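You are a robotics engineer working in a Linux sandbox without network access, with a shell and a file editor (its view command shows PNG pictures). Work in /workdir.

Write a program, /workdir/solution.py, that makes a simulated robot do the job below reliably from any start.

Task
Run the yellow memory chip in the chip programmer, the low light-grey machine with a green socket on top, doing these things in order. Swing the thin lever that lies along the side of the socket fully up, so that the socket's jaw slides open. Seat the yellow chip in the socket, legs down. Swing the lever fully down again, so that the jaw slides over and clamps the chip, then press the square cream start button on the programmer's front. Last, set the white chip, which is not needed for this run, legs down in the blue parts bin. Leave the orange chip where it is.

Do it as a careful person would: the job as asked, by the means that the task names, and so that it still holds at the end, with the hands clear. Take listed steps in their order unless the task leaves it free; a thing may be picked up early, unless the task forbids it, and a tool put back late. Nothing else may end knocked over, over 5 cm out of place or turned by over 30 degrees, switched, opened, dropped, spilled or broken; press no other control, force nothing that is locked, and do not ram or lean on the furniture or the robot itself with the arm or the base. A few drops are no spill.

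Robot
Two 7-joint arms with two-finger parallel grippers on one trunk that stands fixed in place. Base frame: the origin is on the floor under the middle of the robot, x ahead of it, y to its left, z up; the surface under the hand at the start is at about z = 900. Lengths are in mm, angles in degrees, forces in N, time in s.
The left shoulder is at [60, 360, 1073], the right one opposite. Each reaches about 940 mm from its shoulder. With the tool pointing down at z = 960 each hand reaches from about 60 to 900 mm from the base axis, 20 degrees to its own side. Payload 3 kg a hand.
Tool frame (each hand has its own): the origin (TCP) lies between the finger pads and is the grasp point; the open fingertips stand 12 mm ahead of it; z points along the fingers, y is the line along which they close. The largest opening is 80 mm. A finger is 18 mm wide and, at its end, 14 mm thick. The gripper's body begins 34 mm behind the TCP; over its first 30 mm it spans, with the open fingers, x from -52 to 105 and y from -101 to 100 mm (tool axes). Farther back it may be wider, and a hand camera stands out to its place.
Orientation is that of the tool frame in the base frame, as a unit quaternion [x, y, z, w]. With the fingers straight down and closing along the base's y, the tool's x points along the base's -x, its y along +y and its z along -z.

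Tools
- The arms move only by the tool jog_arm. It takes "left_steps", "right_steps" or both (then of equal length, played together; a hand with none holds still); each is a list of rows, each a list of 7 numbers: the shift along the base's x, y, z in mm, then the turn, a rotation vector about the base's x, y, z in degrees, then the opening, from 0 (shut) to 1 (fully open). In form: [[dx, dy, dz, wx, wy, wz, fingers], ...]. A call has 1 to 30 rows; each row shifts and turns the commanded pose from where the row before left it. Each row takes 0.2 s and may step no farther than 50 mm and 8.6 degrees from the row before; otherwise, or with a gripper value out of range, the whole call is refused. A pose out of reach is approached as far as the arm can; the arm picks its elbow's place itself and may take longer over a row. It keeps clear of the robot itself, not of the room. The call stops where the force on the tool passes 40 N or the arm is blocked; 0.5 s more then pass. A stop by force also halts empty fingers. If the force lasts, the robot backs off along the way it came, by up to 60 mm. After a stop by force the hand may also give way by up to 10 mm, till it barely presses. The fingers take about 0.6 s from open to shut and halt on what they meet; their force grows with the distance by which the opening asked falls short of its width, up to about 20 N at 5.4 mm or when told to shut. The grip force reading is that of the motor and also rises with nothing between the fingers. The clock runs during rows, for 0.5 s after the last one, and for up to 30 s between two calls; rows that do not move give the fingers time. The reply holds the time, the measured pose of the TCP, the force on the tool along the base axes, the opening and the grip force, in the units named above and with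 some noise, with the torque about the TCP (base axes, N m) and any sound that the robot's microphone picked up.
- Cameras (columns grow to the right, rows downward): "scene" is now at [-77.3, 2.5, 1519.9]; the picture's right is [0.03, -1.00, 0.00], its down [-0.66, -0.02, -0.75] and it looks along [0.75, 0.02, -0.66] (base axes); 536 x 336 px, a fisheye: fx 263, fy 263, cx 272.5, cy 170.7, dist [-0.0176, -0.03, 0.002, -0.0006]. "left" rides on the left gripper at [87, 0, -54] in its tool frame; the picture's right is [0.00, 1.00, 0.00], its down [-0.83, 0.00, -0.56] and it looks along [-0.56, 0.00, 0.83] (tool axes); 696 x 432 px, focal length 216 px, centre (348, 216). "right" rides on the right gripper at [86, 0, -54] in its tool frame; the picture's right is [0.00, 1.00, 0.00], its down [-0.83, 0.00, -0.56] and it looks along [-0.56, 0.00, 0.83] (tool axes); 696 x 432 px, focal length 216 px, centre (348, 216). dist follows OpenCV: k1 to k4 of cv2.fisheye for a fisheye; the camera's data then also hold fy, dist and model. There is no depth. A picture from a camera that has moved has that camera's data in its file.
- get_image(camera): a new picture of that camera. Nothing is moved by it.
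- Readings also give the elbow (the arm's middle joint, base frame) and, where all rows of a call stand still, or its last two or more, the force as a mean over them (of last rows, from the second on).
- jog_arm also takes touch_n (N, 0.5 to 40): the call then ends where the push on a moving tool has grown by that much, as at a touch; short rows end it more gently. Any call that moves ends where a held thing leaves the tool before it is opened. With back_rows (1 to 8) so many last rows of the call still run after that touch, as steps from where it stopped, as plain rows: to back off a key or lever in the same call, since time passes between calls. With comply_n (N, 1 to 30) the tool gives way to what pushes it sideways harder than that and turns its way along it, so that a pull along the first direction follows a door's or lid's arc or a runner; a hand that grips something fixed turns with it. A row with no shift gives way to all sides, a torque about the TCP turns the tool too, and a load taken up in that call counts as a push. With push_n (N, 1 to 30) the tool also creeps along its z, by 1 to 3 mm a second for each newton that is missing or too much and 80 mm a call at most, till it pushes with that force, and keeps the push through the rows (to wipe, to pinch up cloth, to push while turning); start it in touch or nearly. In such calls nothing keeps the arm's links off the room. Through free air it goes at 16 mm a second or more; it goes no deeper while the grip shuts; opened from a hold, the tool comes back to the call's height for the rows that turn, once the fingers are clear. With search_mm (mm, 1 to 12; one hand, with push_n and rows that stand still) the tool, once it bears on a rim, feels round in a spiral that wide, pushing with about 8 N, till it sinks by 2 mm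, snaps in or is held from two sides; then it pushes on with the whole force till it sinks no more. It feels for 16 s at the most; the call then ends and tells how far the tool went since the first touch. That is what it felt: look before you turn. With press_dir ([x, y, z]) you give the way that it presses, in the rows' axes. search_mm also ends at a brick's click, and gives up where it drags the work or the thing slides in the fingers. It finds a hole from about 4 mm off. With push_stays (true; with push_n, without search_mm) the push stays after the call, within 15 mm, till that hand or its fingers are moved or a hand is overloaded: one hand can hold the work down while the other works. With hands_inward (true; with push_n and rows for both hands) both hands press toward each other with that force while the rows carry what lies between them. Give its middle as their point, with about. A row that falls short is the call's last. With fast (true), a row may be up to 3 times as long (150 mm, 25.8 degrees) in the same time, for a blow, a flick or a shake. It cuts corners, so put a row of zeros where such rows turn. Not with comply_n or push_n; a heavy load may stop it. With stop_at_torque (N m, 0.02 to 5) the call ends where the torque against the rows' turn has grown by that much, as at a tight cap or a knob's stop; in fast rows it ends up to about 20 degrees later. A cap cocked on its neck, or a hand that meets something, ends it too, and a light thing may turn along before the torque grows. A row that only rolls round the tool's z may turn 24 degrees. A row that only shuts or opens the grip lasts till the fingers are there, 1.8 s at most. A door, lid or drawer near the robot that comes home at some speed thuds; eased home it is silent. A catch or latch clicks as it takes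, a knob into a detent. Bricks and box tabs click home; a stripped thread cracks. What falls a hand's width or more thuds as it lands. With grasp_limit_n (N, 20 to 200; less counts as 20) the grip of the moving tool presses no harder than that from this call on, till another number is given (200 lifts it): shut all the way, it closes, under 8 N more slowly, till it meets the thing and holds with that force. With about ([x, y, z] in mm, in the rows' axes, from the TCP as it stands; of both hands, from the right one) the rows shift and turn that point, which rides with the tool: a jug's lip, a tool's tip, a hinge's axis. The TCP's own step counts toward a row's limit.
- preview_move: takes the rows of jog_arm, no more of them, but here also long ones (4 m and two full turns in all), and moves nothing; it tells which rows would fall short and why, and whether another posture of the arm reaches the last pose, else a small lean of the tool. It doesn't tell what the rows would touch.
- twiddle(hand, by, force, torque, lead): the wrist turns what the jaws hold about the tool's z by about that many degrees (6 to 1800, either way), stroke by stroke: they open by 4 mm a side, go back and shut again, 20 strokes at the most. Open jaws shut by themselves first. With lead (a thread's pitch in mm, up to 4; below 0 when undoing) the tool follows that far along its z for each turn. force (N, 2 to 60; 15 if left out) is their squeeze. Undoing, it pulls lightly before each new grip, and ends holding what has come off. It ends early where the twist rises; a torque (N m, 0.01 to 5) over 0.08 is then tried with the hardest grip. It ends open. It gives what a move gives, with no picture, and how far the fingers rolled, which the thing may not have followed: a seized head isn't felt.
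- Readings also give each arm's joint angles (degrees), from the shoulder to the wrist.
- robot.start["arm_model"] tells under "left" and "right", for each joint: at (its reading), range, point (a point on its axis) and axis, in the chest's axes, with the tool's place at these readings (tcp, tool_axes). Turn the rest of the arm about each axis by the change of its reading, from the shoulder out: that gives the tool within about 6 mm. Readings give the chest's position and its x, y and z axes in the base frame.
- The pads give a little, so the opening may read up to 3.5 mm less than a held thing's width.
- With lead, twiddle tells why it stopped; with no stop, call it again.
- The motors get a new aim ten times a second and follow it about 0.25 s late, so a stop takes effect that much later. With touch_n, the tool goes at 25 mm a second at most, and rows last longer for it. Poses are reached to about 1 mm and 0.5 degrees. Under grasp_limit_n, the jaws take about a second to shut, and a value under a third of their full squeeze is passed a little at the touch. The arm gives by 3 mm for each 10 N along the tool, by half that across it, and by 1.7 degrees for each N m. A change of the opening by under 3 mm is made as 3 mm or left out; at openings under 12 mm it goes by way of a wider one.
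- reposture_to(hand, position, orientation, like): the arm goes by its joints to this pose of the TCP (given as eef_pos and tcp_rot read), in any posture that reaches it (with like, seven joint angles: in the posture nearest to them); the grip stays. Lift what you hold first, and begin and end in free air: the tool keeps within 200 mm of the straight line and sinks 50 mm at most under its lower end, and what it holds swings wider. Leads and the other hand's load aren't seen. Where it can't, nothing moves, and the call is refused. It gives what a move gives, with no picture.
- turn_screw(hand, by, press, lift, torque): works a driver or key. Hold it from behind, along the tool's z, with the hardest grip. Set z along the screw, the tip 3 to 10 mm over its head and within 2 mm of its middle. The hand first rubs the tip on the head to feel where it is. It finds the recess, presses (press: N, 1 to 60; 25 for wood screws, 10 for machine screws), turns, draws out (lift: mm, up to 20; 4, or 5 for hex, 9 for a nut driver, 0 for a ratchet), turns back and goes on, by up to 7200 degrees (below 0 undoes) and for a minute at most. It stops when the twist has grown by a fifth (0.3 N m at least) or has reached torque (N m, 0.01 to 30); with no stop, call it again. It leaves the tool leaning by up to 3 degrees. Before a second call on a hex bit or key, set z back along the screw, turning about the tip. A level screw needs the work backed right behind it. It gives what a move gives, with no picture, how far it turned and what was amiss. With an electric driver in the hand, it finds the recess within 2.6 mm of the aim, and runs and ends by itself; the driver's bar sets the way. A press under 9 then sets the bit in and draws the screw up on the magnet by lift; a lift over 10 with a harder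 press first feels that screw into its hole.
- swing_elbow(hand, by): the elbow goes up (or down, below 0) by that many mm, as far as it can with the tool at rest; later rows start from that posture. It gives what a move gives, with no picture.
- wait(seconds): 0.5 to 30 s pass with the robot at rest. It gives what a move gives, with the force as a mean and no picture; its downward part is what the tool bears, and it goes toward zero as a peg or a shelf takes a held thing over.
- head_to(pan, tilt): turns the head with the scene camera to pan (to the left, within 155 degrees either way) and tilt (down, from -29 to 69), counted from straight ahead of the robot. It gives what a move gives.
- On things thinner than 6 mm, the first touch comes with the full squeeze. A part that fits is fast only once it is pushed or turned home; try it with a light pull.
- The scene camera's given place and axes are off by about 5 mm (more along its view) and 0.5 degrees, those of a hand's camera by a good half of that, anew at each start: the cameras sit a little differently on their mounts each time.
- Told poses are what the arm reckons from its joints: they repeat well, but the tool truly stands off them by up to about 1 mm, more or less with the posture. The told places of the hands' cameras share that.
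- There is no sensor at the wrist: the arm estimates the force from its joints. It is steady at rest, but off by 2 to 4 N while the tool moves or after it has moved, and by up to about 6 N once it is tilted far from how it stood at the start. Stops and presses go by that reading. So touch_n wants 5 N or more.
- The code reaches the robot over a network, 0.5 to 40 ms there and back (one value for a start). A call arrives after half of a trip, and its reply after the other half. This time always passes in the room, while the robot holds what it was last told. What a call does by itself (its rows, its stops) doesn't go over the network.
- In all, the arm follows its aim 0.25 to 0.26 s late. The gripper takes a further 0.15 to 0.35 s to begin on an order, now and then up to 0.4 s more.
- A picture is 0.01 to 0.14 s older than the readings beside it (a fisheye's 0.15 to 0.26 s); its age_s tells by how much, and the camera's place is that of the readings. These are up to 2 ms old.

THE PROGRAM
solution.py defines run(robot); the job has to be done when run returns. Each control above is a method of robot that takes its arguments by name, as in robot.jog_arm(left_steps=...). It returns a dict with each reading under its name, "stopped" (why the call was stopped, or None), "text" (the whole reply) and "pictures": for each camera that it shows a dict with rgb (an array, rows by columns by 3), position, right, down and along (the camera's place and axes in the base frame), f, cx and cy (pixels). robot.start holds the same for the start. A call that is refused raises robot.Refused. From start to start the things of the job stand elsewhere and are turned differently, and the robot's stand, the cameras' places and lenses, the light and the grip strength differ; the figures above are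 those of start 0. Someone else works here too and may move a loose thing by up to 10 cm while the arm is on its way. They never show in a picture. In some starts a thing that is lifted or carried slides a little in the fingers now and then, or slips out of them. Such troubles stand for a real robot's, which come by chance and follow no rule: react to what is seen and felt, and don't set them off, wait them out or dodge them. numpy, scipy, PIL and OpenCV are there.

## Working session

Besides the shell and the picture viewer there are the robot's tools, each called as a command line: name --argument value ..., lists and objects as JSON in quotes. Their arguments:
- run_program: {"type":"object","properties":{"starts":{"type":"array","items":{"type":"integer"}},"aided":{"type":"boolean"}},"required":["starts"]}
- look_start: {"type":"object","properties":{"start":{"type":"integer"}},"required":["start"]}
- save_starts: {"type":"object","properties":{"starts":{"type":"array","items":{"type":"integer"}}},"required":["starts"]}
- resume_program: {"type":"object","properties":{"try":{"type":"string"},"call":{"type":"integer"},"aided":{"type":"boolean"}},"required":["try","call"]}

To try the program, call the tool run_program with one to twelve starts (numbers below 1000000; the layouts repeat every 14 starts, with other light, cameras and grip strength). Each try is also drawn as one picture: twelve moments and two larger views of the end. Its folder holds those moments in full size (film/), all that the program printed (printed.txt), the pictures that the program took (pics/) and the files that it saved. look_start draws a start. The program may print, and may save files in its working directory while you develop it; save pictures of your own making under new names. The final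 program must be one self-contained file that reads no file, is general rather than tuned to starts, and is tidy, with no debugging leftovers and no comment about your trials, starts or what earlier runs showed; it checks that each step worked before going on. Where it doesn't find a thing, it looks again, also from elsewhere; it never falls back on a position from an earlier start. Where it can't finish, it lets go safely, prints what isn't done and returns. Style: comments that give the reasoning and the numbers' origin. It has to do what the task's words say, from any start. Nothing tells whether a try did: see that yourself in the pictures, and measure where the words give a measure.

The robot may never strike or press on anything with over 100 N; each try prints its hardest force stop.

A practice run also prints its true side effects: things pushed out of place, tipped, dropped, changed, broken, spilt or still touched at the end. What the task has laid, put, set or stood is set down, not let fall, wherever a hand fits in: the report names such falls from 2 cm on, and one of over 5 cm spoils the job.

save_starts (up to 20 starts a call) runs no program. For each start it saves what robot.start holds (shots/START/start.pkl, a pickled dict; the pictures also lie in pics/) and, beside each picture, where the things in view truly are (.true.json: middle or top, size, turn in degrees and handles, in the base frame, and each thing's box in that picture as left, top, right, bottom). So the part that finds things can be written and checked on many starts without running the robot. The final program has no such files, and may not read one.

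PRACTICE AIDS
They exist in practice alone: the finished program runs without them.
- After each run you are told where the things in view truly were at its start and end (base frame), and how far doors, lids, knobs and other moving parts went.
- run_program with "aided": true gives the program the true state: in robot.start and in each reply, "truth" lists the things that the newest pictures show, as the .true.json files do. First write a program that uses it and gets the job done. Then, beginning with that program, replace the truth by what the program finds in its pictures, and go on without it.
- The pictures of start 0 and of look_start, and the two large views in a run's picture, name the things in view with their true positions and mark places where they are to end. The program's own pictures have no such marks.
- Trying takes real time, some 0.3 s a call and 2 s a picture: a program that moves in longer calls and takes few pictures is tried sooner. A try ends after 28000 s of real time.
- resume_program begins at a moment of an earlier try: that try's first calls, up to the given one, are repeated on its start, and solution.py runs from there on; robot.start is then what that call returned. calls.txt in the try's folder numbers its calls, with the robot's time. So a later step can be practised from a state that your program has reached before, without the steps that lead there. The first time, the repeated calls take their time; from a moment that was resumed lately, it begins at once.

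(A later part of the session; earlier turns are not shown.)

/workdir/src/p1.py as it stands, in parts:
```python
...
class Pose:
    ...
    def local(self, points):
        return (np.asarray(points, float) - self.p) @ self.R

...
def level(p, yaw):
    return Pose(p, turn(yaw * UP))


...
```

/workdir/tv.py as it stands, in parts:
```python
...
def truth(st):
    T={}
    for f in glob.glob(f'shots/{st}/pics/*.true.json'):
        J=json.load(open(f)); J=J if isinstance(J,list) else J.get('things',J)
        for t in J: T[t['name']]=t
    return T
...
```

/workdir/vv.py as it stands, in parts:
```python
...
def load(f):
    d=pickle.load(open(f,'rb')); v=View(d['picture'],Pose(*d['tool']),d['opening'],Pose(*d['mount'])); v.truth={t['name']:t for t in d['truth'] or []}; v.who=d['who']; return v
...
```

```bash
cd /workdir && cat src/dbg.py build.sh sumlog.py vv.py; ls runs
```

```text
# ======== development only
import pickle as _pk, traceback as _tb, sys as _sys, time as _time
np.set_printoptions(precision=1, suppress=True, linewidth=200)
_S = dict(n=0, job=None, f=None)
def _log(*a):
    if _S['f'] is None: _S['f'] = open('log.txt', 'w')
    print(*a, file=_S['f'], flush=True)
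def _who():
    return '<'.join(f.name for f in _tb.extract_stack()[-3::-1][:5] if f.name not in ('go', 'move', 'feel', 'w', 'run', '_run', '<module>', '_move', '_look'))[:40]
def _fmt(x):
    if isinstance(x, Pose): return '%s yaw %.1f tilt %.1f' % (x.p, x.yaw, x.tilt)
    if isinstance(x, (tuple, list)): return '(' + ', '.join(map(_fmt, x)) + ')'
    if isinstance(x, np.ndarray): return np.array2string(x, precision=2)
    if isinstance(x, View): return 'view'
    return str(x)
_mv = Arm.move
def _move(self, *t, **k):
    try: ok = _mv(self, *t, **k)
    except Dropped: _log('  m DROPPED', _who(), 'j7 stopped dropped at', self.pose.p, self.reply['stopped'], [l for l in self.reply['text'].split('\n') if 'heard' in l]); raise
    r = self.reply; P = self.pose; j = _S['job']
    loc = j.socket.local(P.p) if j and j.socket and np.linalg.norm(P.p - j.socket.p) < 160 else P.p
    heard = [l for l in r['text'].split('\n') if 'heard' in l or 'reach' in l or 'left the' in l]
    _log('  m t%.1f' % r['time'], _who(), loc, 'err', P.p - t[-1].p, '%.1f' % np.linalg.norm(turn_vector(P.R @ t[-1].R.T)), 'F', np.array(r[self.side + '_ft_force']), 'w', self.width, 'j7 %.0f/%.0f' % (r[self.side + '_joint angles'][6], self.wrist_angle(P)), (r['stopped'] or '')[:90], [h[:110] for h in heard] or '')
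    return ok
Arm.move = _move
def _look(self):
    self.reply = self.robot.wait(seconds=0.5); self.check_load(); r = self.robot.get_image(camera=self.side); v = self.view(r['pictures'][self.side])
    _S['n'] += 1; n = 'v%02d' % _S['n']
    _pk.dump(dict(picture=r['pictures'][self.side], tool=(v.tool.p, v.tool.R), opening=v.opening, mount=((self.mount or MOUNT).p, (self.mount or MOUNT).R), truth=r.get('truth'), who=_who()), open(n + '.pkl', 'wb'))
    _log(n, _who())
    for t in r.get('truth') or []:
        if t['name'] == 'socket lever': _log('      T lever', t['now'])
        if t['name'] in ('boot memory chip', 'blank memory chip') and np.linalg.norm(t['centre'] - v.tool.p) < 300: _log('      T', t['name'][:5], t['centre'], t['yaw'], t['tilt'], t['foot_top_z'], 'in tool', v.tool.local(t['centre']))
        if t['name'] in ('chip socket', 'parts bin') and np.linalg.norm(t['top'] - v.tool.p) < 250: _log('      T', t['name'], t['top'], t['yaw'])
    return v
Arm.look = _look
def _spy(owner, name):
    f = owner[name] if isinstance(owner, dict) else getattr(owner, name)
    def w(*a, **k):
        r = f(*a, **k); _log('    >', name, _fmt(r)); return r
    if isinstance(owner, dict): owner[name] = w
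    else: setattr(owner, name, w)
for _n in ('measure_socket', 'measure_chip', 'lever_angle', 'find_bin'): _spy(globals(), _n)
for _n in ('measure_held', 'chip_in_socket', 'take', 'insert', 'set_down'):
    if hasattr(Job, _n): _spy(Job, _n)
_ji = Job.__init__
def _init(self, robot):
    _S['job'] = None; _ji(self, robot); _S['job'] = self
Job.__init__ = _init
_pb = Job.press_button
def _press(self):
    _pb(self); self.arm.opening = 80.0
    self.arm.go(self.socket @ fingers_down([-130, 0, 68])); self.arm.look()
Job.press_button = _press
_run = run
def run(robot):
    _S.update(n=0, job=None, f=None)
    try: _run(robot)
    except Exception: _log(_tb.format_exc()); raise
    _log('END cpu %.0f' % _time.process_time())
#!/bin/bash
# build.sh [dbg]
cd /workdir; cat src/p1.py src/p2.py > solution.py; [ -n "$1" ] && cat src/dbg.py >> solution.py; python -m py_compile solution.py && echo built
import sys,glob,re
for r in sys.argv[1:]:
  for d in sorted(glob.glob(f'runs/{r}_*')):
    L=open(d+'/log.txt').read().split('\n'); out=[]; lev=None
    for l in L:
        if 'T lever' in l: lev=l.split()[-1]
        if '> lever_angle' in l: out.append('L%s/%s'%(l.split()[-1],lev))
        for k,t in(('measure_held','H'),('chip_in_socket','C'),('take','T')):
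            if '> '+k in l: out.append(t+re.sub(r'\s+',' ',l.split(k)[1]).replace('yaw ','y').replace('tilt ','t').replace('[ ','['))
        if re.search('> (measure_socket|measure_chip|insert|set_down) (None|False)',l): out.append(l.strip()[2:])
        if l.startswith('  m') and ('stopped' in l or 'heard' in l or 'reach' in l):
            who=l.split()[2].split('<')[0]
            if not (who in('push_lever_down','push_lever_up','set_down','insert','press_button') and ('as much as was asked' in l or 'click' in l)): out.append('!'+who+':'+l.split('j7')[1][8:90])
        if l.startswith('Traceback'): out.append('CRASH')
    print(d[5:],' '.join(out),open(d+'/printed.txt').read().strip()[-100:])
import sys,pickle
sys.path.insert(0,'src')
from p1 import *
np.set_printoptions(precision=1,suppress=True,linewidth=200)
def load(f):
    d=pickle.load(open(f,'rb')); v=View(d['picture'],Pose(*d['tool']),d['opening'],Pose(*d['mount'])); v.truth={t['name']:t for t in d['truth'] or []}; v.who=d['who']; return v
if __name__=='__main__':
    # vv.py cols scale crop(0/1) run:n,n ...
    cols,sc,crop=int(sys.argv[1]),float(sys.argv[2]),int(sys.argv[3]); ims=[]
    import glob
    for a in sys.argv[4:]:
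        r,ns=a.split(':')
        for n in ns.split(','):
            v=load(glob.glob(f'runs/{r}*/v{int(n):02d}.pkl')[0]); im=v.rgb[::-1,::-1,::-1].astype(np.uint8)
            if crop: im=im[40:300,198:498]
            im=cv2.resize(im,None,fx=sc,fy=sc,interpolation=cv2.INTER_CUBIC); cv2.putText(im,f'{r} {n}',(5,20),0,.6,(0,255,255),2); ims.append(im)
    while len(ims)%cols: ims.append(ims[0]*0)
    cv2.imwrite('pics/v.png',np.vstack([np.hstack(ims[i:i+cols]) for i in range(0,len(ims),cols)]))
002_start0
003_start0
004_start0
005_start0
005_start11
005_start3
006_start4
007_start0
008_start0
009_start1
009_start11
009_start2
009_start5
009_start8
009_start9
010_start10
010_start11
010_start12
010_start13
010_start3
010_start4
010_start5
010_start6
010_start7
```

```bash
cd /workdir && python sumlog.py 010; echo; grep -n "" runs/010_start6/log.txt | tail -60 | cut -c1-230
```

```text
010_start10 L84.5/85.0 L8.5/9.0 L-0.25/0.0 T [0.1 0.6 7.2] y89.6 t0.2 T [-0.1 -0.1 7. ] y0.1 t0.2 !insert:3  ['right hand out of reach, approached as far as the arm can: row 8 (row 8: join !insert:4  ['right hand out of reach, approached as far as the arm can: row 1 (row 1: join Not done: the arm did not reach its pose
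010_start11 L83.75/85.0 L8.5/9.3 L-0.5/0.0 !take:6  ["right hand out of reach, approached as far as the arm can: row 11 (row 11: th T None !take: ["right hand out of reach, approached as far as the arm can: row 12 (row 12: the  T None !take: ["right hand out of reach, approached as far as the arm can: row 12 (row 12: the  T None !take: ["right hand out of reach, approached as far as the arm can: row 12 (row 12: the  T None !take: ["right hand out of reach, approached as far as the arm can: row 12 (row 12: the  T None !take: ["right hand out of reach, approached as far as the arm can: row 12 (row 12: the  T None Not done: the yellow chip is not seated
010_start12 L83.75/85.0 L10.5/10.1 L0.25/0.0 T [0.5 0.1 7.3] y-90.2 t0.2 T [0.5 -0.1 7.5] y-0.0 t0.3 H [1. 0. 7.4] y-0.1 t0.4 C [-1.1 1.3 4. ] y-90.0 t0.5 L0.0/0.0 L77.0/78.0 L83.5/85.0 T [1.1 1.7 9.3] y90.2 t0.1 
010_start13 L83.5/85.0 L9.5/10.2 L-0.25/0.0 T [-0. 0.4 6.5] y-0.0 t0.5 H [-0.9 -0. 6.6] y0.0 t0.6 C [0.9 0.2 4.1] y-90.7 t0.8 L-0.5/0.0 L77.25/78.3 L84.25/85.0 T [-0.3 0.7 5.5] y89.8 t0.3 
010_start3 L83.0/85.0 L9.5/10.1 L-0.5/0.0 T [1. -0.1 6.1] y-0.1 t0.2 H [0.6 0.1 6. ] y-0.0 t0.1 C [-0.1 0.8 4.5] y-90.6 t0.1 L-1.0/0.0 L76.5/78.3 L83.5/85.0 T [0.8 0. 7.3] y-90.3 t0.1 
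010_start4 L84.25/85.0 L9.75/10.1 L-1.0/0.0 T [1. 0.4 7.7] y-0.1 t0.2 H [0.7 0.1 7.6] y0.1 t0.3 C [-0.3 0.7 4.5] y-90.2 t0.1 L-0.75/0.0 L76.0/77.0 L83.5/85.0 T [-1.1 0.2 6.7] y-90.4 t0.1 
010_start5 L84.25/85.0 L9.5/9.8 L0.0/0.0 T [-0.1 -0.3 7.4] y0.1 t0.3 H [0. 0. 7.2] y0.1 t0.4 C [-0.8 -0.3 4.7] y-89.5 t0.4 L-0.25/0.0 L74.5/75.5 L84.0/85.0 T [0.8 -1.2 7.2] y-90.1 t0.3 
010_start6 L84.5/85.0 L1.75/2.1 L-0.75/0.0 T [-0.4 -0.5 7.9] y-0.1 t0.2 H [-0. 0.1 7.5] y0.0 t0.3 C [0.3 0.2 5.5] y-90.0 t0.7 L-0.5/0.0 L79.5/79.8 L85.0/85.0 T [-0.3 -0.1 8.2] y89.8 t0.3 set_down False Not done: the white chip was not found
010_start7 L84.0/85.0 L8.5/9.2 L-0.75/0.0 T [0.3 0.7 7.9] y0.1 t0.3 H [-0. 0.1 8.2] y0.2 t0.2 C [0.8 0.4 4.4] y-90.2 t0.3 L-0.5/0.0 L73.0/73.8 L84.5/85.0 T [-0.8 -0.1 8.2] y-89.8 t0.1 !set_down: stopped in row 5 (right hand): the held thing left the tool; the commanded pose i set_down False Not done: no grasp

153:  m t137.1 take<bin_white [670.5  32.9 925.3] err [-0.3 -0.6  0.7] 0.3 F [-0.7  1.4 -0.3] w 49.0 j7 -21/-25  
154:  m t138.6 take<bin_white [670.5  33.3 917.8] err [-0.3 -0.2  1.2] 0.3 F [0.7 0.7 1.3] w 49.0 j7 -21/-25  
155:  m t140.2 grip<take<bin_white [670.5  33.3 917.8] err [-0.3 -0.2  1.2] 0.3 F [0.8 0.6 0.9] w 36.0 j7 -21/-25  
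156:  m t141.8 take<bin_white [ 670.7   33.1 1010.9] err [-0.1 -0.4  0.9] 0.4 F [-0.4  1.7  0.7] w 36.0 j7 -21/-25  
157:    > take [-0.3 -0.1  8.2] yaw 89.8 tilt 0.3
158:  m t143.5 bin_white [ 621.2 -119.8 1041.3] err [-0.5 -0.9  1.3] 0.4 F [0.3 0.5 0.2] w 36.0 j7 -63/-65  
159:v18 bin_white
160:      T lever 84.9
161:      T blank [622.0, -121.0, 1028.0] 178.0 0 [1023.0, 1033.0] in tool [ 1.6 -0.6 13.5]
162:      T parts bin [621.0, -202.0, 904.0] -148.0
163:    > find_bin None
164:  m t145.4 bin_white [ 621.4 -119.4 1041.5] err [-0.3 -0.5  1.5] 0.4 F [0.3 0.  0.3] w 36.0 j7 -63/-65  
165:v19 bin_white
166:      T lever 84.9
167:      T blank [622.0, -121.0, 1028.0] 178.0 0 [1024.0, 1033.0] in tool [ 1.6 -0.6 13.5]
168:      T parts bin [621.0, -202.0, 904.0] -148.0
169:    > find_bin None
170:  m t147.2 set_down<bin_white [ 621.4 -119.4 1041.5] err [-0.3 -0.5  1.5] 0.4 F [0.3 0.2 0.1] w 36.0 j7 -63/-65  
171:  m t150.8 set_down<bin_white [ 622.  -118.9  977.5] err [ 0.3 -0.  47. ] 0.4 F [-0.2  1.3  0.5] w 36.0 j7 -62/-65 stopped in row 15 (right hand): the force on the tool changed by as much as was asked; the 
172:  m t151.5 rise_to<set_down<bin_white [ 621.9 -119.6 1009.6] err [-0.1 -0.7 -0.4] 0.4 F [ 1.7 -0.7 -0.8] w 36.0 j7 -62/-65  
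173:    > set_down False
174:  m t153.8 travel<look_from<overview<find [ 621.2 -119.8 1129.4] err [-0.7 -0.2 -0.6] 0.4 F [-1.2  0.2  0.5] w 80.0 j7 1/0  
175:v20 look_from<overview<find<find_chip<bin_wh
176:      T lever 84.9
177:      T blank [605.0, -159.0, 912.0] -33.0 90 [904.0, 920.0] in tool [ 29.9 -29.6 217.2]
178:      T parts bin [621.0, -202.0, 904.0] -148.0
179:    > find_bin [ 621.4 -200.3  960. ] yaw 31.6 tilt 0.0
180:  m t161.8 travel<look_from<overview<find [ 650.1   15.7 1129.8] err [ 0.2 -1.1 -0.2] 0.7 F [-0.1  0.1  0.2] w 80.0 j7 3/0  
181:v21 look_from<overview<find<find_chip<bin_wh
182:      T lever 84.9
183:      T blank [605.0, -159.0, 912.0] -33.0 90 [904.0, 920.0] in tool [ 129.2 -124.9  218.7]
184:    > find_bin None
185:  m t166.5 travel<look_from<overview<find [ 359.3 -361.1 1129. ] err [-0.7 -1.1 -1. ] 0.7 F [0.4 1.8 0.6] w 80.0 j7 2/0  
186:v22 look_from<overview<find<find_chip<bin_wh
187:      T lever 84.9
188:    > find_bin [ 624.4 -198.   960. ] yaw 32.4 tilt 0.0
189:  m t170.4 travel<look_from<overview<find [ 252.2 -131.6 1130.1] err [-0.6 -1.4  0.1] 0.5 F [ 0.8  0.3 -0.7] w 80.0 j7 -11/0  
190:v23 look_from<overview<find<find_chip<bin_wh
191:      T lever 84.9
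192:    > find_bin [ 625.1 -197.9  960. ] yaw 31.9 tilt 0.0
193:  m t174.1 travel<look_from<overview<find [ 518.7  -40.  1129.7] err [-0.  -1.2 -0.3] 0.7 F [ 1.8 -1.   0.7] w 80.0 j7 0/-0  
194:v24 look_from<overview<find<find_chip<bin_wh
195:      T lever 84.9
196:      T blank [605.0, -159.0, 912.0] -33.0 90 [904.0, 920.0] in tool [  -5.  -147.9  216.8]
197:    > find_bin [ 620.8 -200.9  960. ] yaw 31.6 tilt 0.0
198:  m t178.2 travel<look_from<overview<find [ 619.5 -362.3 1130.1] err [-0.5 -2.3  0.1] 0.5 F [-1.2 -0.2 -1.5] w 80.0 j7 -0/-0  
199:v25 look_from<overview<find<find_chip<bin_wh
200:      T lever 84.9
201:      T blank [605.0, -159.0, 912.0] -33.0 90 [904.0, 920.0] in tool [ 14.1 201.7 219. ]
202:    > find_bin [ 622.6 -200.   960. ] yaw 31.8 tilt 0.0
203:  m t182.2 travel<look_from<overview<find [ 518.  -683.9 1130.4] err [-0.7 -2.7  0.4] 0.6 F [0.6 0.8 2.5] w 80.0 j7 -0/-0  
204:v26 look_from<overview<find<find_chip<bin_wh
205:      T lever 84.9
206:      T boot  [742.0, -672.0, 969.0] -134.0 0 [964.0, 973.0] in tool [-178.5  137.   159.8]
207:    > find_bin None
208:  m t186.8 travel<look_from<overview<find [ 252.9 -591.7 1130.3] err [ 0.1 -1.9  0.3] 0.4 F [-0.6  1.   0.4] w 80.0 j7 15/-0  
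209:v27 look_from<overview<find<find_chip<bin_wh
210:      T lever 84.9
211:    > find_bin None
212:END cpu 26
```

```bash
cd /workdir && grep -n "" runs/010_start7/log.txt | tail -60 | cut -c1-230
```

```text
128:  m t110.5 press_button<_press [-87.4 -64.2 -27.8] err [-1.1  1.2  1.1] 0.3 F [-4.9  3.5 -1.3] w 0.0 j7 27/17  ['heard: click']
129:  m t111.2 press_button<_press [-114.5  -64.8  -27.4] err [ 0.1 -0.9  1.5] 0.1 F [ 0.1  0.4 -0.9] w 0.0 j7 31/18  
130:  m t112.3 rise_to<press_button<_press [-115.5  -63.8   70. ] err [0.1 0.5 1.9] 0.1 F [-0.1  0.5 -0.8] w 0.0 j7 30/18  
131:  m t113.6 _press [-130.5   -0.    70.2] err [-0.4  0.3  2.2] 0.1 F [ 0.5  0.3 -0.3] w 79.9 j7 21/24  
132:v14 _press
133:      T lever 84.9
134:      T boot  [740.0, -671.0, 969.0] -135.0 0 [964.0, 973.0] in tool [-128.1    0.2   69.6]
135:      T chip socket [742.0, -672.0, 964.0] -135.0
136:  m t118.9 travel<look_from<overview<find [ 648.5 -580.8 1131.6] err [-0.5  0.4  1.6] 0.3 F [-0.1  0.2  0.4] w 79.9 j7 22/24  
137:  m t122.3 travel<look_from<overview<find [ 651.8    4.  1131.9] err [-0.2 -0.6  1.9] 0.0 F [ 0.3  0.3 -0.5] w 79.9 j7 3/0  
138:v15 look_from<overview<find<find_chip<bin_wh
139:      T lever 84.9
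140:      T blank [652.0, 6.0, 905.0] 11.0 0 [900.0, 909.0] in tool [ -1.5   1.2 226.5]
141:    > find_bin None
142:  m t125.4 travel<look_from<measure<find [ 652.2    4.8 1042.6] err [-0.8 -0.7  2.6] 0.1 F [-1.1 -0.6  0. ] w 79.9 j7 3/0  
143:v16 look_from<measure<find<find_chip<bin_whi
144:      T lever 84.9
145:      T blank [652.0, 6.0, 905.0] 11.0 0 [900.0, 909.0] in tool [ -0.1   0.9 136.8]
146:    > find_bin None
147:    > measure_chip [652.6   5.  909.3] yaw 10.8 tilt 0.0
148:  m t129.4 travel<take<bin_white [652.4   4.7 981.3] err [-0.2 -0.3  1.3] 0.3 F [ 0.3  0.3 -1.3] w 79.9 j7 -62/-70  
149:v17 take<bin_white
150:      T lever 84.9
151:      T blank [652.0, 6.0, 905.0] 11.0 0 [900.0, 909.0] in tool [-1.7  0.3 76.5]
152:    > measure_chip [652.    5.3 909.2] yaw 10.7 tilt 0.0
153:  m t132.1 take<bin_white [651.8   4.8 981.6] err [-0.2 -0.5  1.6] 0.2 F [ 0.5  0.5 -1.2] w 48.8 j7 -62/-69  
154:  m t135.0 take<bin_white [651.7   4.7 925.1] err [-0.3 -0.6  0.9] 0.2 F [-0.4  0.3 -0.7] w 48.8 j7 -61/-69  
155:  m t136.5 take<bin_white [652.    4.8 916.7] err [ 0.  -0.5  0.5] 0.2 F [-0.2 -0.3 -0.8] w 48.8 j7 -61/-69  
156:  m t138.1 grip<take<bin_white [652.    4.5 917.4] err [ 0.  -0.8  1.2] 0.2 F [-0.2 -0.2 -0.4] w 35.9 j7 -61/-69  
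157:  m t139.7 take<bin_white [ 651.5    4.7 1010.7] err [-0.5 -0.6  0.7] 0.3 F [-0.8 -1.  -0.3] w 35.9 j7 -62/-69  
158:    > take [-0.8 -0.1  8.2] yaw -89.8 tilt 0.1
159:  m t142.2 bin_white [ 517.8 -228.1 1041.1] err [0.1 0.  1.1] 0.2 F [0.4 0.6 1.3] w 35.9 j7 -27/-25  
160:v18 bin_white
161:      T lever 84.9
162:      T blank [518.0, -228.0, 1027.0] -48.0 0 [1022.0, 1032.0] in tool [-0.5 -0.  14.2]
163:      T parts bin [517.0, -227.0, 904.0] -82.0
164:    > find_bin [ 516.2 -228.1  960. ] yaw 98.1 tilt 0.0
165:  m t144.0 bin_white [ 516.9 -228.  1041.3] err [0.7 0.1 1.3] 0.3 F [0.3 0.8 1.4] w 35.9 j7 -28/-25  
166:v19 bin_white
167:      T lever 84.9
168:      T blank [517.0, -227.0, 1027.0] -48.0 0 [1022.0, 1032.0] in tool [-0.8  0.8 14.3]
169:      T parts bin [517.0, -227.0, 904.0] -82.0
170:    > find_bin [ 516.4 -228.3  960. ] yaw 98.1 tilt 0.0
171:  m t145.8 set_down<bin_white [ 516.9 -228.1 1041.3] err [0.7 0.1 1.3] 0.3 F [0.  0.6 1.5] w 35.9 j7 -28/-25  
172:  m t147.2 set_down<bin_white [ 516.7 -228.5 1017. ] err [ 0.5 -0.3 86.5] 0.3 F [-0.8  0.4 -0.9] w 9.2 j7 -27/-25 stopped in row 5 (right hand): the held thing left the tool; the commanded pose is now the ['heard: thud', 'stop
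173:    > set_down False
174:  m t149.0 travel<look_from<overview<find [ 516.4 -228.7 1130.4] err [-0.3 -0.2  0.4] 0.2 F [-0.2  1.1  1. ] w 79.5 j7 -3/-0  
175:v20 look_from<overview<find<find_chip<bin_wh
176:      T lever 84.9
177:      T blank [514.0, -229.0, 909.0] -31.0 0 [904.0, 913.0] in tool [  2.8   0.9 221.2]
178:      T parts bin [517.0, -227.0, 904.0] -81.0
179:    > find_bin [ 517.  -228.3  960. ] yaw 98.3 tilt 0.0
180:  m t152.1 travel<look_from<measure<find [ 516.2 -229.6 1040. ] err [-0.3 -0.1  0. ] 0.2 F [0.5 1.3 0. ] w 79.5 j7 -3/-0  
181:v21 look_from<measure<find<find_chip<bin_whi
182:      T lever 84.9
183:      T blank [514.0, -229.0, 909.0] -31.0 0 [904.0, 913.0] in tool [  2.4   1.5 130.9]
184:      T parts bin [517.0, -227.0, 904.0] -81.0
185:    > find_bin [ 517.1 -228.   960. ] yaw -81.8 tilt 0.0
186:    > measure_chip [ 516.1 -229.1  909.5] yaw -31.2 tilt 0.0
187:END cpu 16
```

```bash
cd /workdir && grep -n "" runs/010_start10/log.txt | tail -12 | cut -c1-420; echo; grep -n "" runs/010_start11/log.txt | sed -n 60,100p | cut -c1-330; ls runs/010_start7; cat runs/010_start7/printed.txt; tail -25 runs/010_start7/calls.txt | cut -c1-200
```

```text
88:      T parts bin [514.0, -272.0, 904.0] 41.0
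89:    > measure_chip [ 351.3 -438.6  909.3] yaw 79.0 tilt 0.0
90:  m t82.6 take<seat_yellow [ 351.8 -438.2  979.4] err [ 0.5  0.4 -0.6] 0.2 F [ 0.1 -0.4 -0.1] w 27.3 j7 38/86  
91:  m t85.5 take<seat_yellow [ 350.8 -438.3  924.3] err [-0.5  0.3  0. ] 0.3 F [ 0.7  0.1 -0.3] w 27.3 j7 37/86  
92:  m t87.0 take<seat_yellow [ 351.4 -438.5  916.3] err [0.1 0.1 0. ] 0.2 F [0.4 0.2 0. ] w 27.3 j7 37/86  
93:  m t88.2 grip<take<seat_yellow [ 351.4 -438.5  916.3] err [0.1 0.1 0. ] 0.2 F [ 0.3  0.2 -0.2] w 14.5 j7 37/86  
94:  m t89.7 take<seat_yellow [ 351.2 -438.6 1009.9] err [-0.1  0.  -0.1] 0.2 F [ 0.5 -0.8 -1.4] w 14.5 j7 39/86  
95:    > take [-0.1 -0.1  7. ] yaw 0.1 tilt 0.2
96:  m t94.0 insert<seat_yellow [ 549.8 -552.  1010. ] err [0.  1.5 0. ] 0.2 F [ 0.9 -1.6 -1. ] w 14.5 j7 -86/-67  
97:  m t96.4 insert<seat_yellow [-13.9   0.1  62.4] err [-9.6  9.9 -2. ] 0.2 F [-0.3  0.2 -1.9] w 14.5 j7 -100/-73  ['right hand out of reach, approached as far as the arm can: row 8 (row 8: joint 1 at its end (1 is at the shoul']
98:  m t97.1 insert<seat_yellow [-13.7  -0.4  63.3] err [-9.9  9.4 -1.1] 0.3 F [ 1.2 -0.1 -1.6] w 14.5 j7 -102/-74  ['right hand out of reach, approached as far as the arm can: row 1 (row 1: joint 1 at its end (1 is at the shoul']
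99:END cpu 11

60:      T boot  [313.0, -296.0, 905.0] -140.0 0 [900.0, 909.0] in tool [-0.6  0.1 75.3]
61:      T parts bin [505.0, -266.0, 904.0] 56.0
62:    > measure_chip [ 313.2 -296.1  909.5] yaw -140.4 tilt 0.0
63:  m t53.7 take<relay<seat_yellow [ 313.3 -296.7  980.3] err [ 0.1 -0.6  0.3] 0.3 F [-1.8  0.8  1.1] w 49.0 j7 -94/-115  
64:  m t56.4 take<relay<seat_yellow [ 313.  -297.3  933.2] err [-0.2 -1.2  8.7] 0.2 F [-1.2 -0.1  1.2] w 49.0 j7 -74/-116  ["right hand out of reach, approached as far as the arm can: row 11 (row 11: the arm would meet the robot's body"]
65:  m t57.3 rise_to<take<relay [ 312.9 -297.8 1010.2] err [-0.1 -0.5  0.2] 0.2 F [-3.3  1.4  0.5] w 49.0 j7 -76/-116  
66:    > take None
67:  m t60.8 travel<look_from<overview<find [ 352.  -288.8 1129.7] err [ 0.7 -0.4 -0.3] 0.2 F [-1.8  2.7 -0.3] w 80.1 j7 19/-0  
68:v09 look_from<overview<find<find_chip<seat_y
69:      T lever 0.0
70:      T boot  [313.0, -296.0, 905.0] -140.0 0 [900.0, 909.0] in tool [ 39.    2.3 224.8]
71:    > find_bin [ 504.  -267.9  960. ] yaw 55.6 tilt 0.0
72:  m t64.0 travel<look_from<measure<find [ 350.7 -286.8 1039.6] err [-0.2 -0.1 -0.4] 0.2 F [-1.8  2.1  0.8] w 80.1 j7 20/-0  
73:v10 look_from<measure<find<find_chip<seat_ye
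74:      T boot  [313.0, -296.0, 905.0] -140.0 0 [900.0, 909.0] in tool [ 38.4   0.3 134.9]
75:      T parts bin [505.0, -266.0, 904.0] 56.0
76:    > find_bin [ 505.2 -269.   960. ] yaw 55.5 tilt 0.0
77:    > measure_chip [ 312.7 -296.3  909.4] yaw -140.3 tilt 0.0
78:  m t67.0 travel<take<seat_yellow [ 312.9 -295.9 1039.2] err [ 0.2  0.4 -0.8] 0.3 F [-2.3  1.1  1.5] w 80.1 j7 -1/-26  
79:  m t67.9 travel<take<seat_yellow [ 312.8 -295.9  980. ] err [0.1 0.4 0. ] 0.2 F [-2.7  0.7  1.5] w 80.1 j7 -0/-26  
80:v11 take<seat_yellow
81:      T boot  [313.0, -296.0, 905.0] -140.0 0 [900.0, 909.0] in tool [-0.  -0.3 74.7]
82:      T parts bin [505.0, -266.0, 904.0] 56.0
83:    > measure_chip [ 313.3 -296.2  909.3] yaw -140.3 tilt 0.0
84:  m t71.0 take<seat_yellow [ 313.4 -296.   979.9] err [ 0.1  0.2 -0.1] 0.2 F [-3.6  1.1  0.9] w 27.3 j7 -0/-26  
85:  m t73.9 take<seat_yellow [ 313.3 -295.6  929. ] err [0.  0.6 4.7] 0.3 F [-3.5  1.   1.3] w 27.3 j7 16/-26  ["right hand out of reach, approached as far as the arm can: row 12 (row 12: the arm would meet the robot's body"]
86:  m t74.8 rise_to<take<seat_yellow [ 313.6 -296.3 1010.5] err [ 0.3 -0.7  0.5] 0.1 F [-4.4  1.7  0. ] w 27.3 j7 14/-26  
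87:    > take None
88:  m t76.2 travel<look_from<overview<find [ 351.5 -286.7 1130.4] err [0.5 0.2 0.4] 0.3 F [-2.6  2.1 -1.4] w 80.1 j7 34/-0  
89:v12 look_from<overview<find<find_chip<seat_y
90:      T lever 0.0
91:      T boot  [313.0, -296.0, 905.0] -140.0 0 [900.0, 909.0] in tool [ 40.3  -0.1 225.1]
92:    > find_bin [ 503.6 -268.3  960. ] yaw 55.6 tilt 0.0
93:  m t79.4 travel<look_from<measure<find [ 351.6 -287.2 1040.4] err [ 0.6 -0.1  0.4] 0.3 F [-4.2  0.6  1.6] w 80.1 j7 35/-0  
94:v13 look_from<measure<find<find_chip<seat_ye
95:      T boot  [313.0, -296.0, 905.0] -140.0 0 [900.0, 909.0] in tool [ 39.8   0.4 134.8]
96:      T parts bin [505.0, -266.0, 904.0] 56.0
97:    > find_bin [ 505.1 -269.   960. ] yaw 55.7 tilt 0.0
98:    > measure_chip [ 312.8 -296.5  909.3] yaw -140.2 tilt 0.0
99:  m t82.3 travel<take<seat_yellow [ 313.4 -296.2 1040. ] err [0.6 0.3 0. ] 0.3 F [-1.9  1.2  1.1] w 80.1 j7 13/-25  
100:  m t83.2 travel<take<seat_yellow [ 313.2 -296.2  980.1] err [0.4 0.3 0.1] 0.4 F [-2.4  1.6 -0.2] w 80.1 j7 14/-25  
calls.txt
film
film.png
log.txt
pics
printed.txt
solution.py
v01.pkl
v02.pkl
v03.pkl
v04.pkl
v05.pkl
v06.pkl
v07.pkl
v08.pkl
v09.pkl
v10.pkl
v11.pkl
v12.pkl
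v13.pkl
v14.pkl
v15.pkl
v16.pkl
v17.pkl
v18.pkl
v19.pkl
v20.pkl
v21.pkl
Not done: no grasp
93 126.4 s wait
94 126.4 s get_image
95 127.1 s preview_move
96 129.4 s jog_arm
97 130.4 s wait
98 130.5 s get_image
99 132.1 s jog_arm
100 135.0 s jog_arm
101 136.5 s jog_arm
102 138.1 s jog_arm
103 139.7 s jog_arm
104 142.2 s jog_arm
105 143.2 s wait
106 143.2 s get_image
107 144.0 s jog_arm
108 145.0 s wait
109 145.0 s get_image
110 145.8 s jog_arm
111 147.2 s jog_arm
112 149.0 s jog_arm
113 150.0 s wait
114 150.0 s get_image
115 152.1 s jog_arm
116 153.1 s wait
117 153.2 s get_image
```

```bash
cd /workdir && python -c "
import pickle,numpy as np
np.set_printoptions(precision=2,suppress=True)
d=pickle.load(open('shots/11/start.pkl','rb'))
print(d.keys())
import pprint
pprint.pprint(d['arm_model']['right'],width=200,compact=True)
pprint.pprint([j['range'] for j in d['arm_model']['left']['joints']] if 'joints' in d['arm_model']['left'] else d['arm_model']['left'],width=200,compact=True)
print(d['text'][:1500])
"; ls shots/11 shots/11/pics
```

```text
dict_keys(['stopped', 'text', 'time', 'left_eef_pos', 'left_tcp_rot', 'left_ft_force', 'left_torque', 'left_grip_width', 'left_gripper_force', 'left_joint angles', 'left_elbow', 'right_eef_pos', 'right_tcp_rot', 'right_ft_force', 'right_torque', 'right_grip_width', 'right_gripper_force', 'right_joint angles', 'right_elbow', 'chest position', 'chest axes', 'head pan, tilt', 'pictures', 'arm_model'])
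{'at': [-3.88, -40.09, -4.39, 136.06, -2.67, 84.01, -6.72],
 'axis': [[0.0, 0.0, 1.0], [0.0677, 0.9977, 0.0], [-0.6425, 0.0436, 0.765], [0.126, 0.9908, 0.0493], [0.9871, -0.1203, -0.1054], [0.1213, 0.9926, 0.0031], [-0.0007, 0.0032, -1.0]],
 'point': [[60.0, -360.0, 0.0], [60.0, -360.0, 0.0], [-143.0, -346.2, 241.7], [-80.7, -356.8, 294.7], [306.5, -408.1, 336.2], [306.5, -408.1, 336.2], [393.8, -418.4, 229.1]],
 'range': [[-164.0, 164.0], [-99.0, 99.0], [-164.0, 164.0], [6.0, 174.0], [-164.0, 164.0], [-33.0, 179.0], [-209.0, 119.0]],
 'slides': [False, False, False, False, False, False, False],
 'tcp': [393.7, -418.1, 129.1],
 'tool_axes': [[-1.0, 0.0044, 0.0007], [0.0044, 1.0, 0.0032], [-0.0007, 0.0032, -1.0]]}
{'at': [9.49, 14.94, 33.07, 78.0, -8.07, 89.36, 41.77],
 'axis': [[0.0, 0.0, -1.0], [0.1649, 0.9863, 0.0], [-0.2542, 0.0425, -0.9662], [0.6582, 0.7396, -0.1406], [-0.746, 0.6658, 0.0103], [0.6659, 0.7461, -0.0003], [-0.0004, 0.0008, 1.0]],
 'point': [[60.0, 360.0, 0.0], [60.0, 360.0, 0.0], [140.3, 346.6, 305.3], [198.8, 291.2, 287.5], [493.6, 43.6, 365.2], [493.6, 43.6, 365.2], [559.3, -15.1, 258.3]],
 'range': [[-164.0, 164.0], [-99.0, 99.0], [-164.0, 164.0], [6.0, 174.0], [-164.0, 164.0], [-33.0, 179.0], [-209.0, 119.0]],
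 'slides': [False, False, False, False, False, False, False],
 'tcp': [559.4, -15.2, 158.3],
 'tool_axes': [[-1.0, -0.0003, -0.0004], [-0.0003, 1.0, -0.0008], [0.0004, -0.0008, -1.0]]}
time: 0.0
left_eef_pos: [559.5, -15.0, 1231.3]
left_tcp_rot: [0.0, 1.0, 0.0, 0.0]
left_ft_force: [0.0, 0.0, 0.0]
left_torque: [0.0, 0.0, 0.0]
left_grip_width: 80.1
left_gripper_force: 0.1
left_joint angles: [9.5, 14.9, 33.1, 78.0, -8.1, 89.4, 41.8]
left_elbow: [198.8, 291.0, 1361.0]
right_eef_pos: [394.0, -418.0, 1202.2]
right_tcp_rot: [0.002, 1.0, 0.002, 0.0]
right_ft_force: [0.0, 0.0, 0.0]
right_torque: [0.0, 0.0, 0.0]
right_grip_width: 80.1
right_gripper_force: 0.0
right_joint angles: [-3.9, -40.1, -4.4, 136.1, -2.7, 84.0, -6.7]
right_elbow: [-81.0, -356.9, 1367.9]
chest position: [-0.0, -0.1, 1072.8]
chest axes: [[1.0, 0.0004, 0.0], [-0.0004, 1.0, 0.0], [0.0, 0.0, 1.0]]
head pan, tilt: [-32.4, 43.5]
shots/11:
pics
start.pkl

shots/11/pics:
000_left.json
000_left.png
000_left.true.json
000_right.json
000_right.png
000_right.true.json
000_scene.json
000_scene.png
000_scene.true.json
```

```bash
cd /workdir && python vv.py 2 1.3 0 010_start6:20,16 010_start7:21,18 && python - <<'E'
import json
for t in json.load(open('shots/0/pics/000_scene.true.json'))['things'] if isinstance(json.load(open('shots/0/pics/000_scene.true.json')),dict) else json.load(open('shots/0/pics/000_scene.true.json')):
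    print({k:v for k,v in t.items() if k!='box'})
E
```

```text
{'name': 'boot memory chip', 'centre': [363.0, -279.0, 905.0], 'size': [37.0, 16.0, 9.0], 'yaw': -100.0, 'tilt': 0, 'foot_top_z': [900.0, 909.0]}
{'name': 'chip socket', 'top': [743.0, -671.0, 964.0], 'size': [38.0, 20.0], 'yaw': -135.0}
{'name': 'chip programmer start button', 'centre': [645.0, -664.0, 933.0], 'handles': [[643.0, -662.0, 933.0]], 'moves': 'slides', 'axis': [0.71, -0.71, 0.0], 'now': -0.0, 'shut_open': [0.0, 3.0]}
{'name': 'blank memory chip', 'centre': [658.0, 21.0, 905.0], 'size': [37.0, 16.0, 9.0], 'yaw': -45.0, 'tilt': 0, 'foot_top_z': [900.0, 909.0]}
{'name': 'parts bin', 'top': [577.0, -169.0, 904.0], 'size': [170.0, 120.0], 'yaw': 12.0}
{'name': 'rechargeable cell', 'centre': [261.0, -692.0, 907.0], 'size': [49.0, 14.0, 14.0], 'yaw': -135.0, 'tilt': 11, 'foot_top_z': [899.0, 916.0]}
{'name': 'air nozzle', 'centre': [343.0, -746.0, 913.0], 'size': [21.0, 24.0, 26.0], 'yaw': -135.0, 'tilt': 0, 'foot_top_z': [900.0, 926.0]}
{'name': 'rechargeable cell', 'centre': [288.0, -718.0, 907.0], 'size': [49.0, 14.0, 14.0], 'yaw': -135.0, 'tilt': 11, 'foot_top_z': [899.0, 916.0]}
{'name': 'test memory chip', 'centre': [619.0, -343.0, 905.0], 'size': [37.0, 16.0, 9.0], 'yaw': -135.0, 'tilt': 0, 'foot_top_z': [900.0, 909.0]}
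{'name': 'cell charger start button', 'centre': [525.0, -806.0, 933.0], 'handles': [[522.0, -803.0, 933.0]], 'moves': 'slides', 'axis': [0.71, -0.71, 0.0], 'now': -0.0, 'shut_open': [0.0, 3.0]}
{'name': 'air nozzle', 'centre': [308.0, -781.0, 913.0], 'size': [21.0, 24.0, 26.0], 'yaw': -135.0, 'tilt': 0, 'foot_top_z': [900.0, 926.0]}
{'name': 'chip eraser start button', 'centre': [755.0, -463.0, 933.0], 'handles': [[752.0, -460.0, 933.0]], 'moves': 'slides', 'axis': [0.71, -0.71, 0.0], 'now': -0.0, 'shut_open': [0.0, 3.0]}
{'name': 'socket jaw', 'centre': [749.0, -678.0, 967.0], 'moves': 'slides', 'axis': [-0.71, 0.71, 0.0], 'now': 4.3, 'shut_open': [0.0, 4.0]}
{'name': 'cell charger', 'centre': [605.0, -816.0, 934.0], 'size': [120.0, 150.0, 69.0], 'yaw': -45.0, 'tilt': 0, 'foot_top_z': [900.0, 969.0]}
{'name': 'resistor substrate', 'centre': [795.0, -251.0, 909.0], 'size': [51.0, 51.0, 11.0], 'yaw': -135.0, 'tilt': 0, 'foot_top_z': [904.0, 915.0]}
```

View /workdir/pics/v.png

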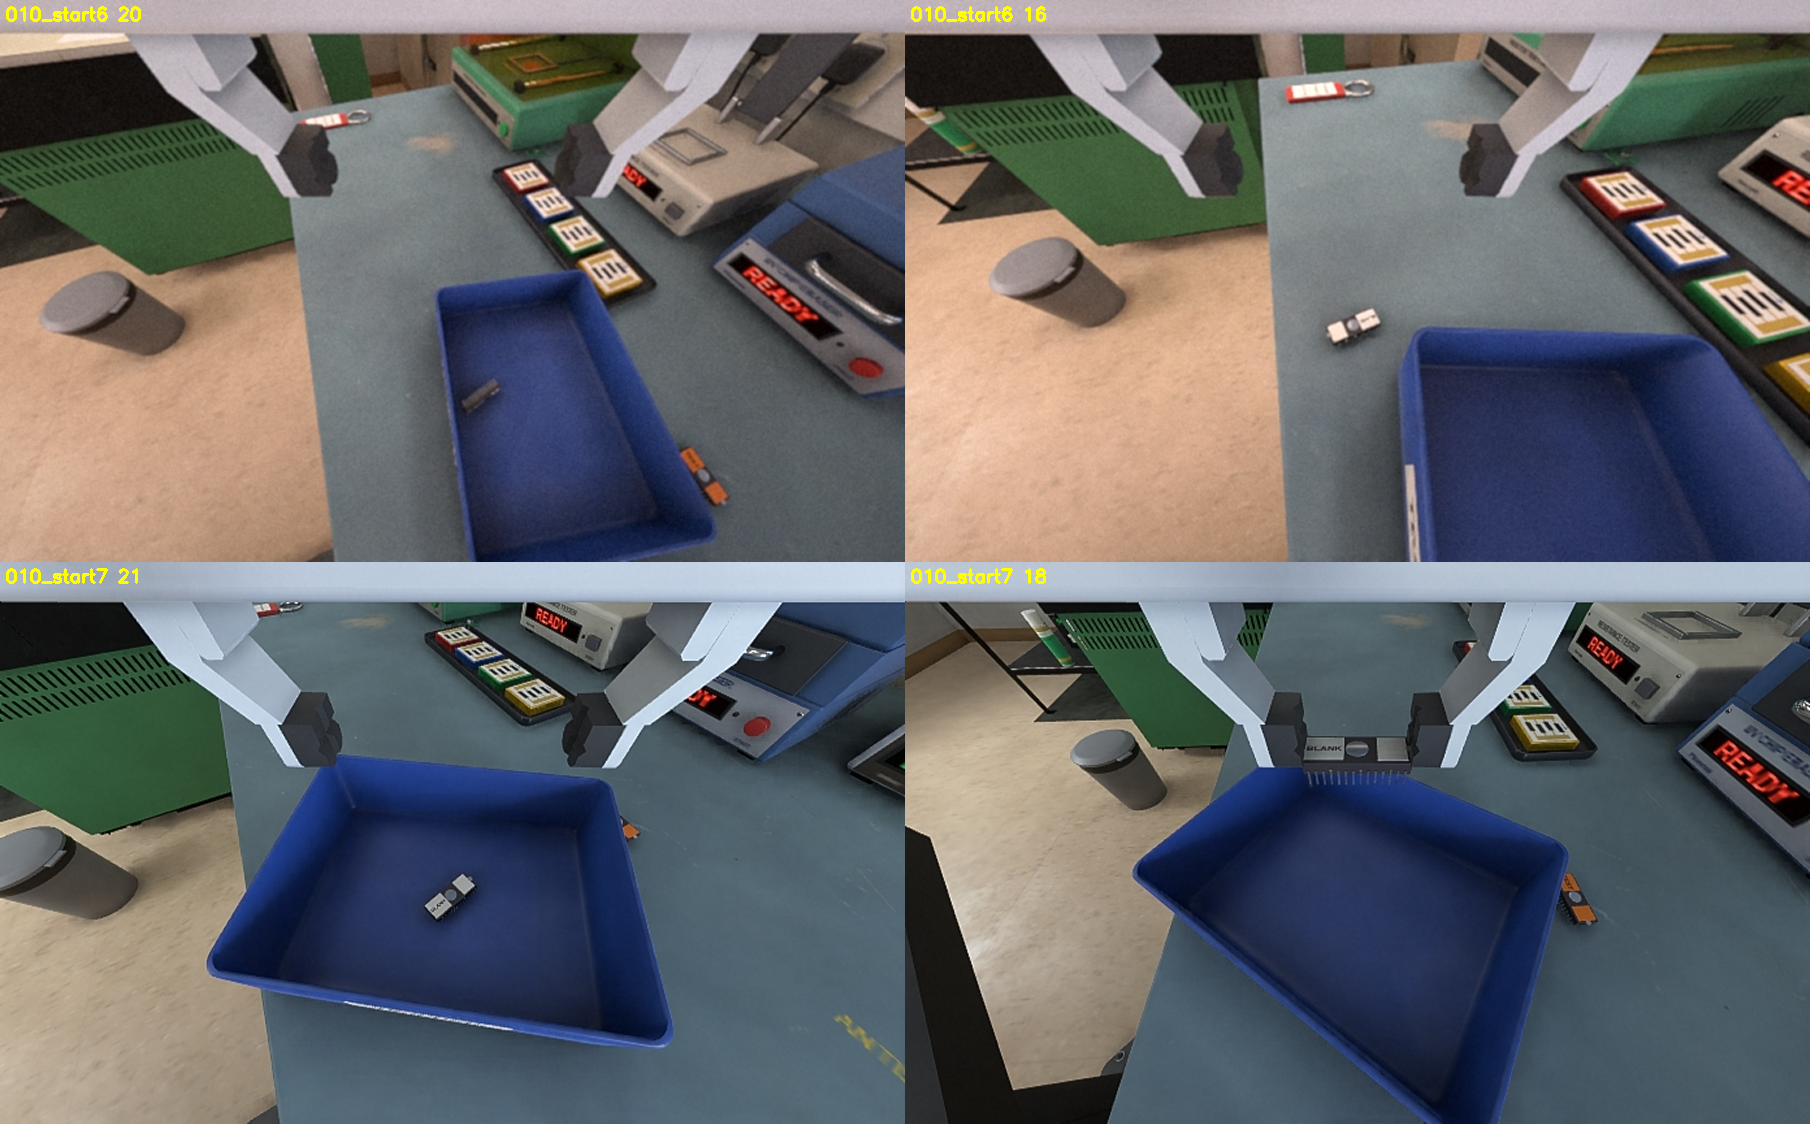

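```bash
cd /workdir && python - <<'E'
import glob,sys
from vv import *
seen={}
for f in sorted(glob.glob('runs/010_start3/v*.pkl')+glob.glob('runs/010_start10/v*.pkl')):
    v=load(f)
    for n,t in v.truth.items():
        if 'size' in t and (f[:16],n) not in seen and max(t['size'])>100:
            seen[f[:16],n]=1
            s=v.truth.get('chip socket')
            c=np.array(t.get('centre',t.get('top')))
            S=level([743,-671,969] if 'start3' in f else [707,-707,969],-45)
            print(f[9:16],n,S.local(c),t['size'],t['yaw'],t.get('foot_top_z'))
E
```

```text
start10 parts bin [-444.1  171.1  -65. ] [170.0, 120.0] 41.0 None
start10 chip programmer [ 14.8   0.7 -32. ] [170.0, 180.0, 74.0] -45.0 [900.0, 974.0]
start10 chip eraser [-34.6 215.7  -2. ] [200.0, 170.0, 135.0] -45.0 [900.0, 1035.0]
start10 cell charger [   5.7 -199.4  -35. ] [120.0, 150.0, 69.0] -45.0 [900.0, 969.0]
start3/ parts bin [-447.6  269.4  -65. ] [170.0, 120.0] -126.0 None
start3/ chip programmer [ 14.8  -0.7 -32. ] [170.0, 180.0, 74.0] -45.0 [900.0, 974.0]
start3/ cell charger [   5.7 -200.8  -35. ] [120.0, 150.0, 69.0] -45.0 [900.0, 969.0]
start3/ chip eraser [-34.6 214.3  -2. ] [200.0, 170.0, 135.0] -45.0 [900.0, 1035.0]
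start3/ black work tray [-259.5  429.2  -66. ] [250.0, 70.0] -135.0 None
start3/ lockout tag [-499.2  818.8  -65. ] [51.0, 131.0, 8.0] -135.0 [900.0, 908.0]
```

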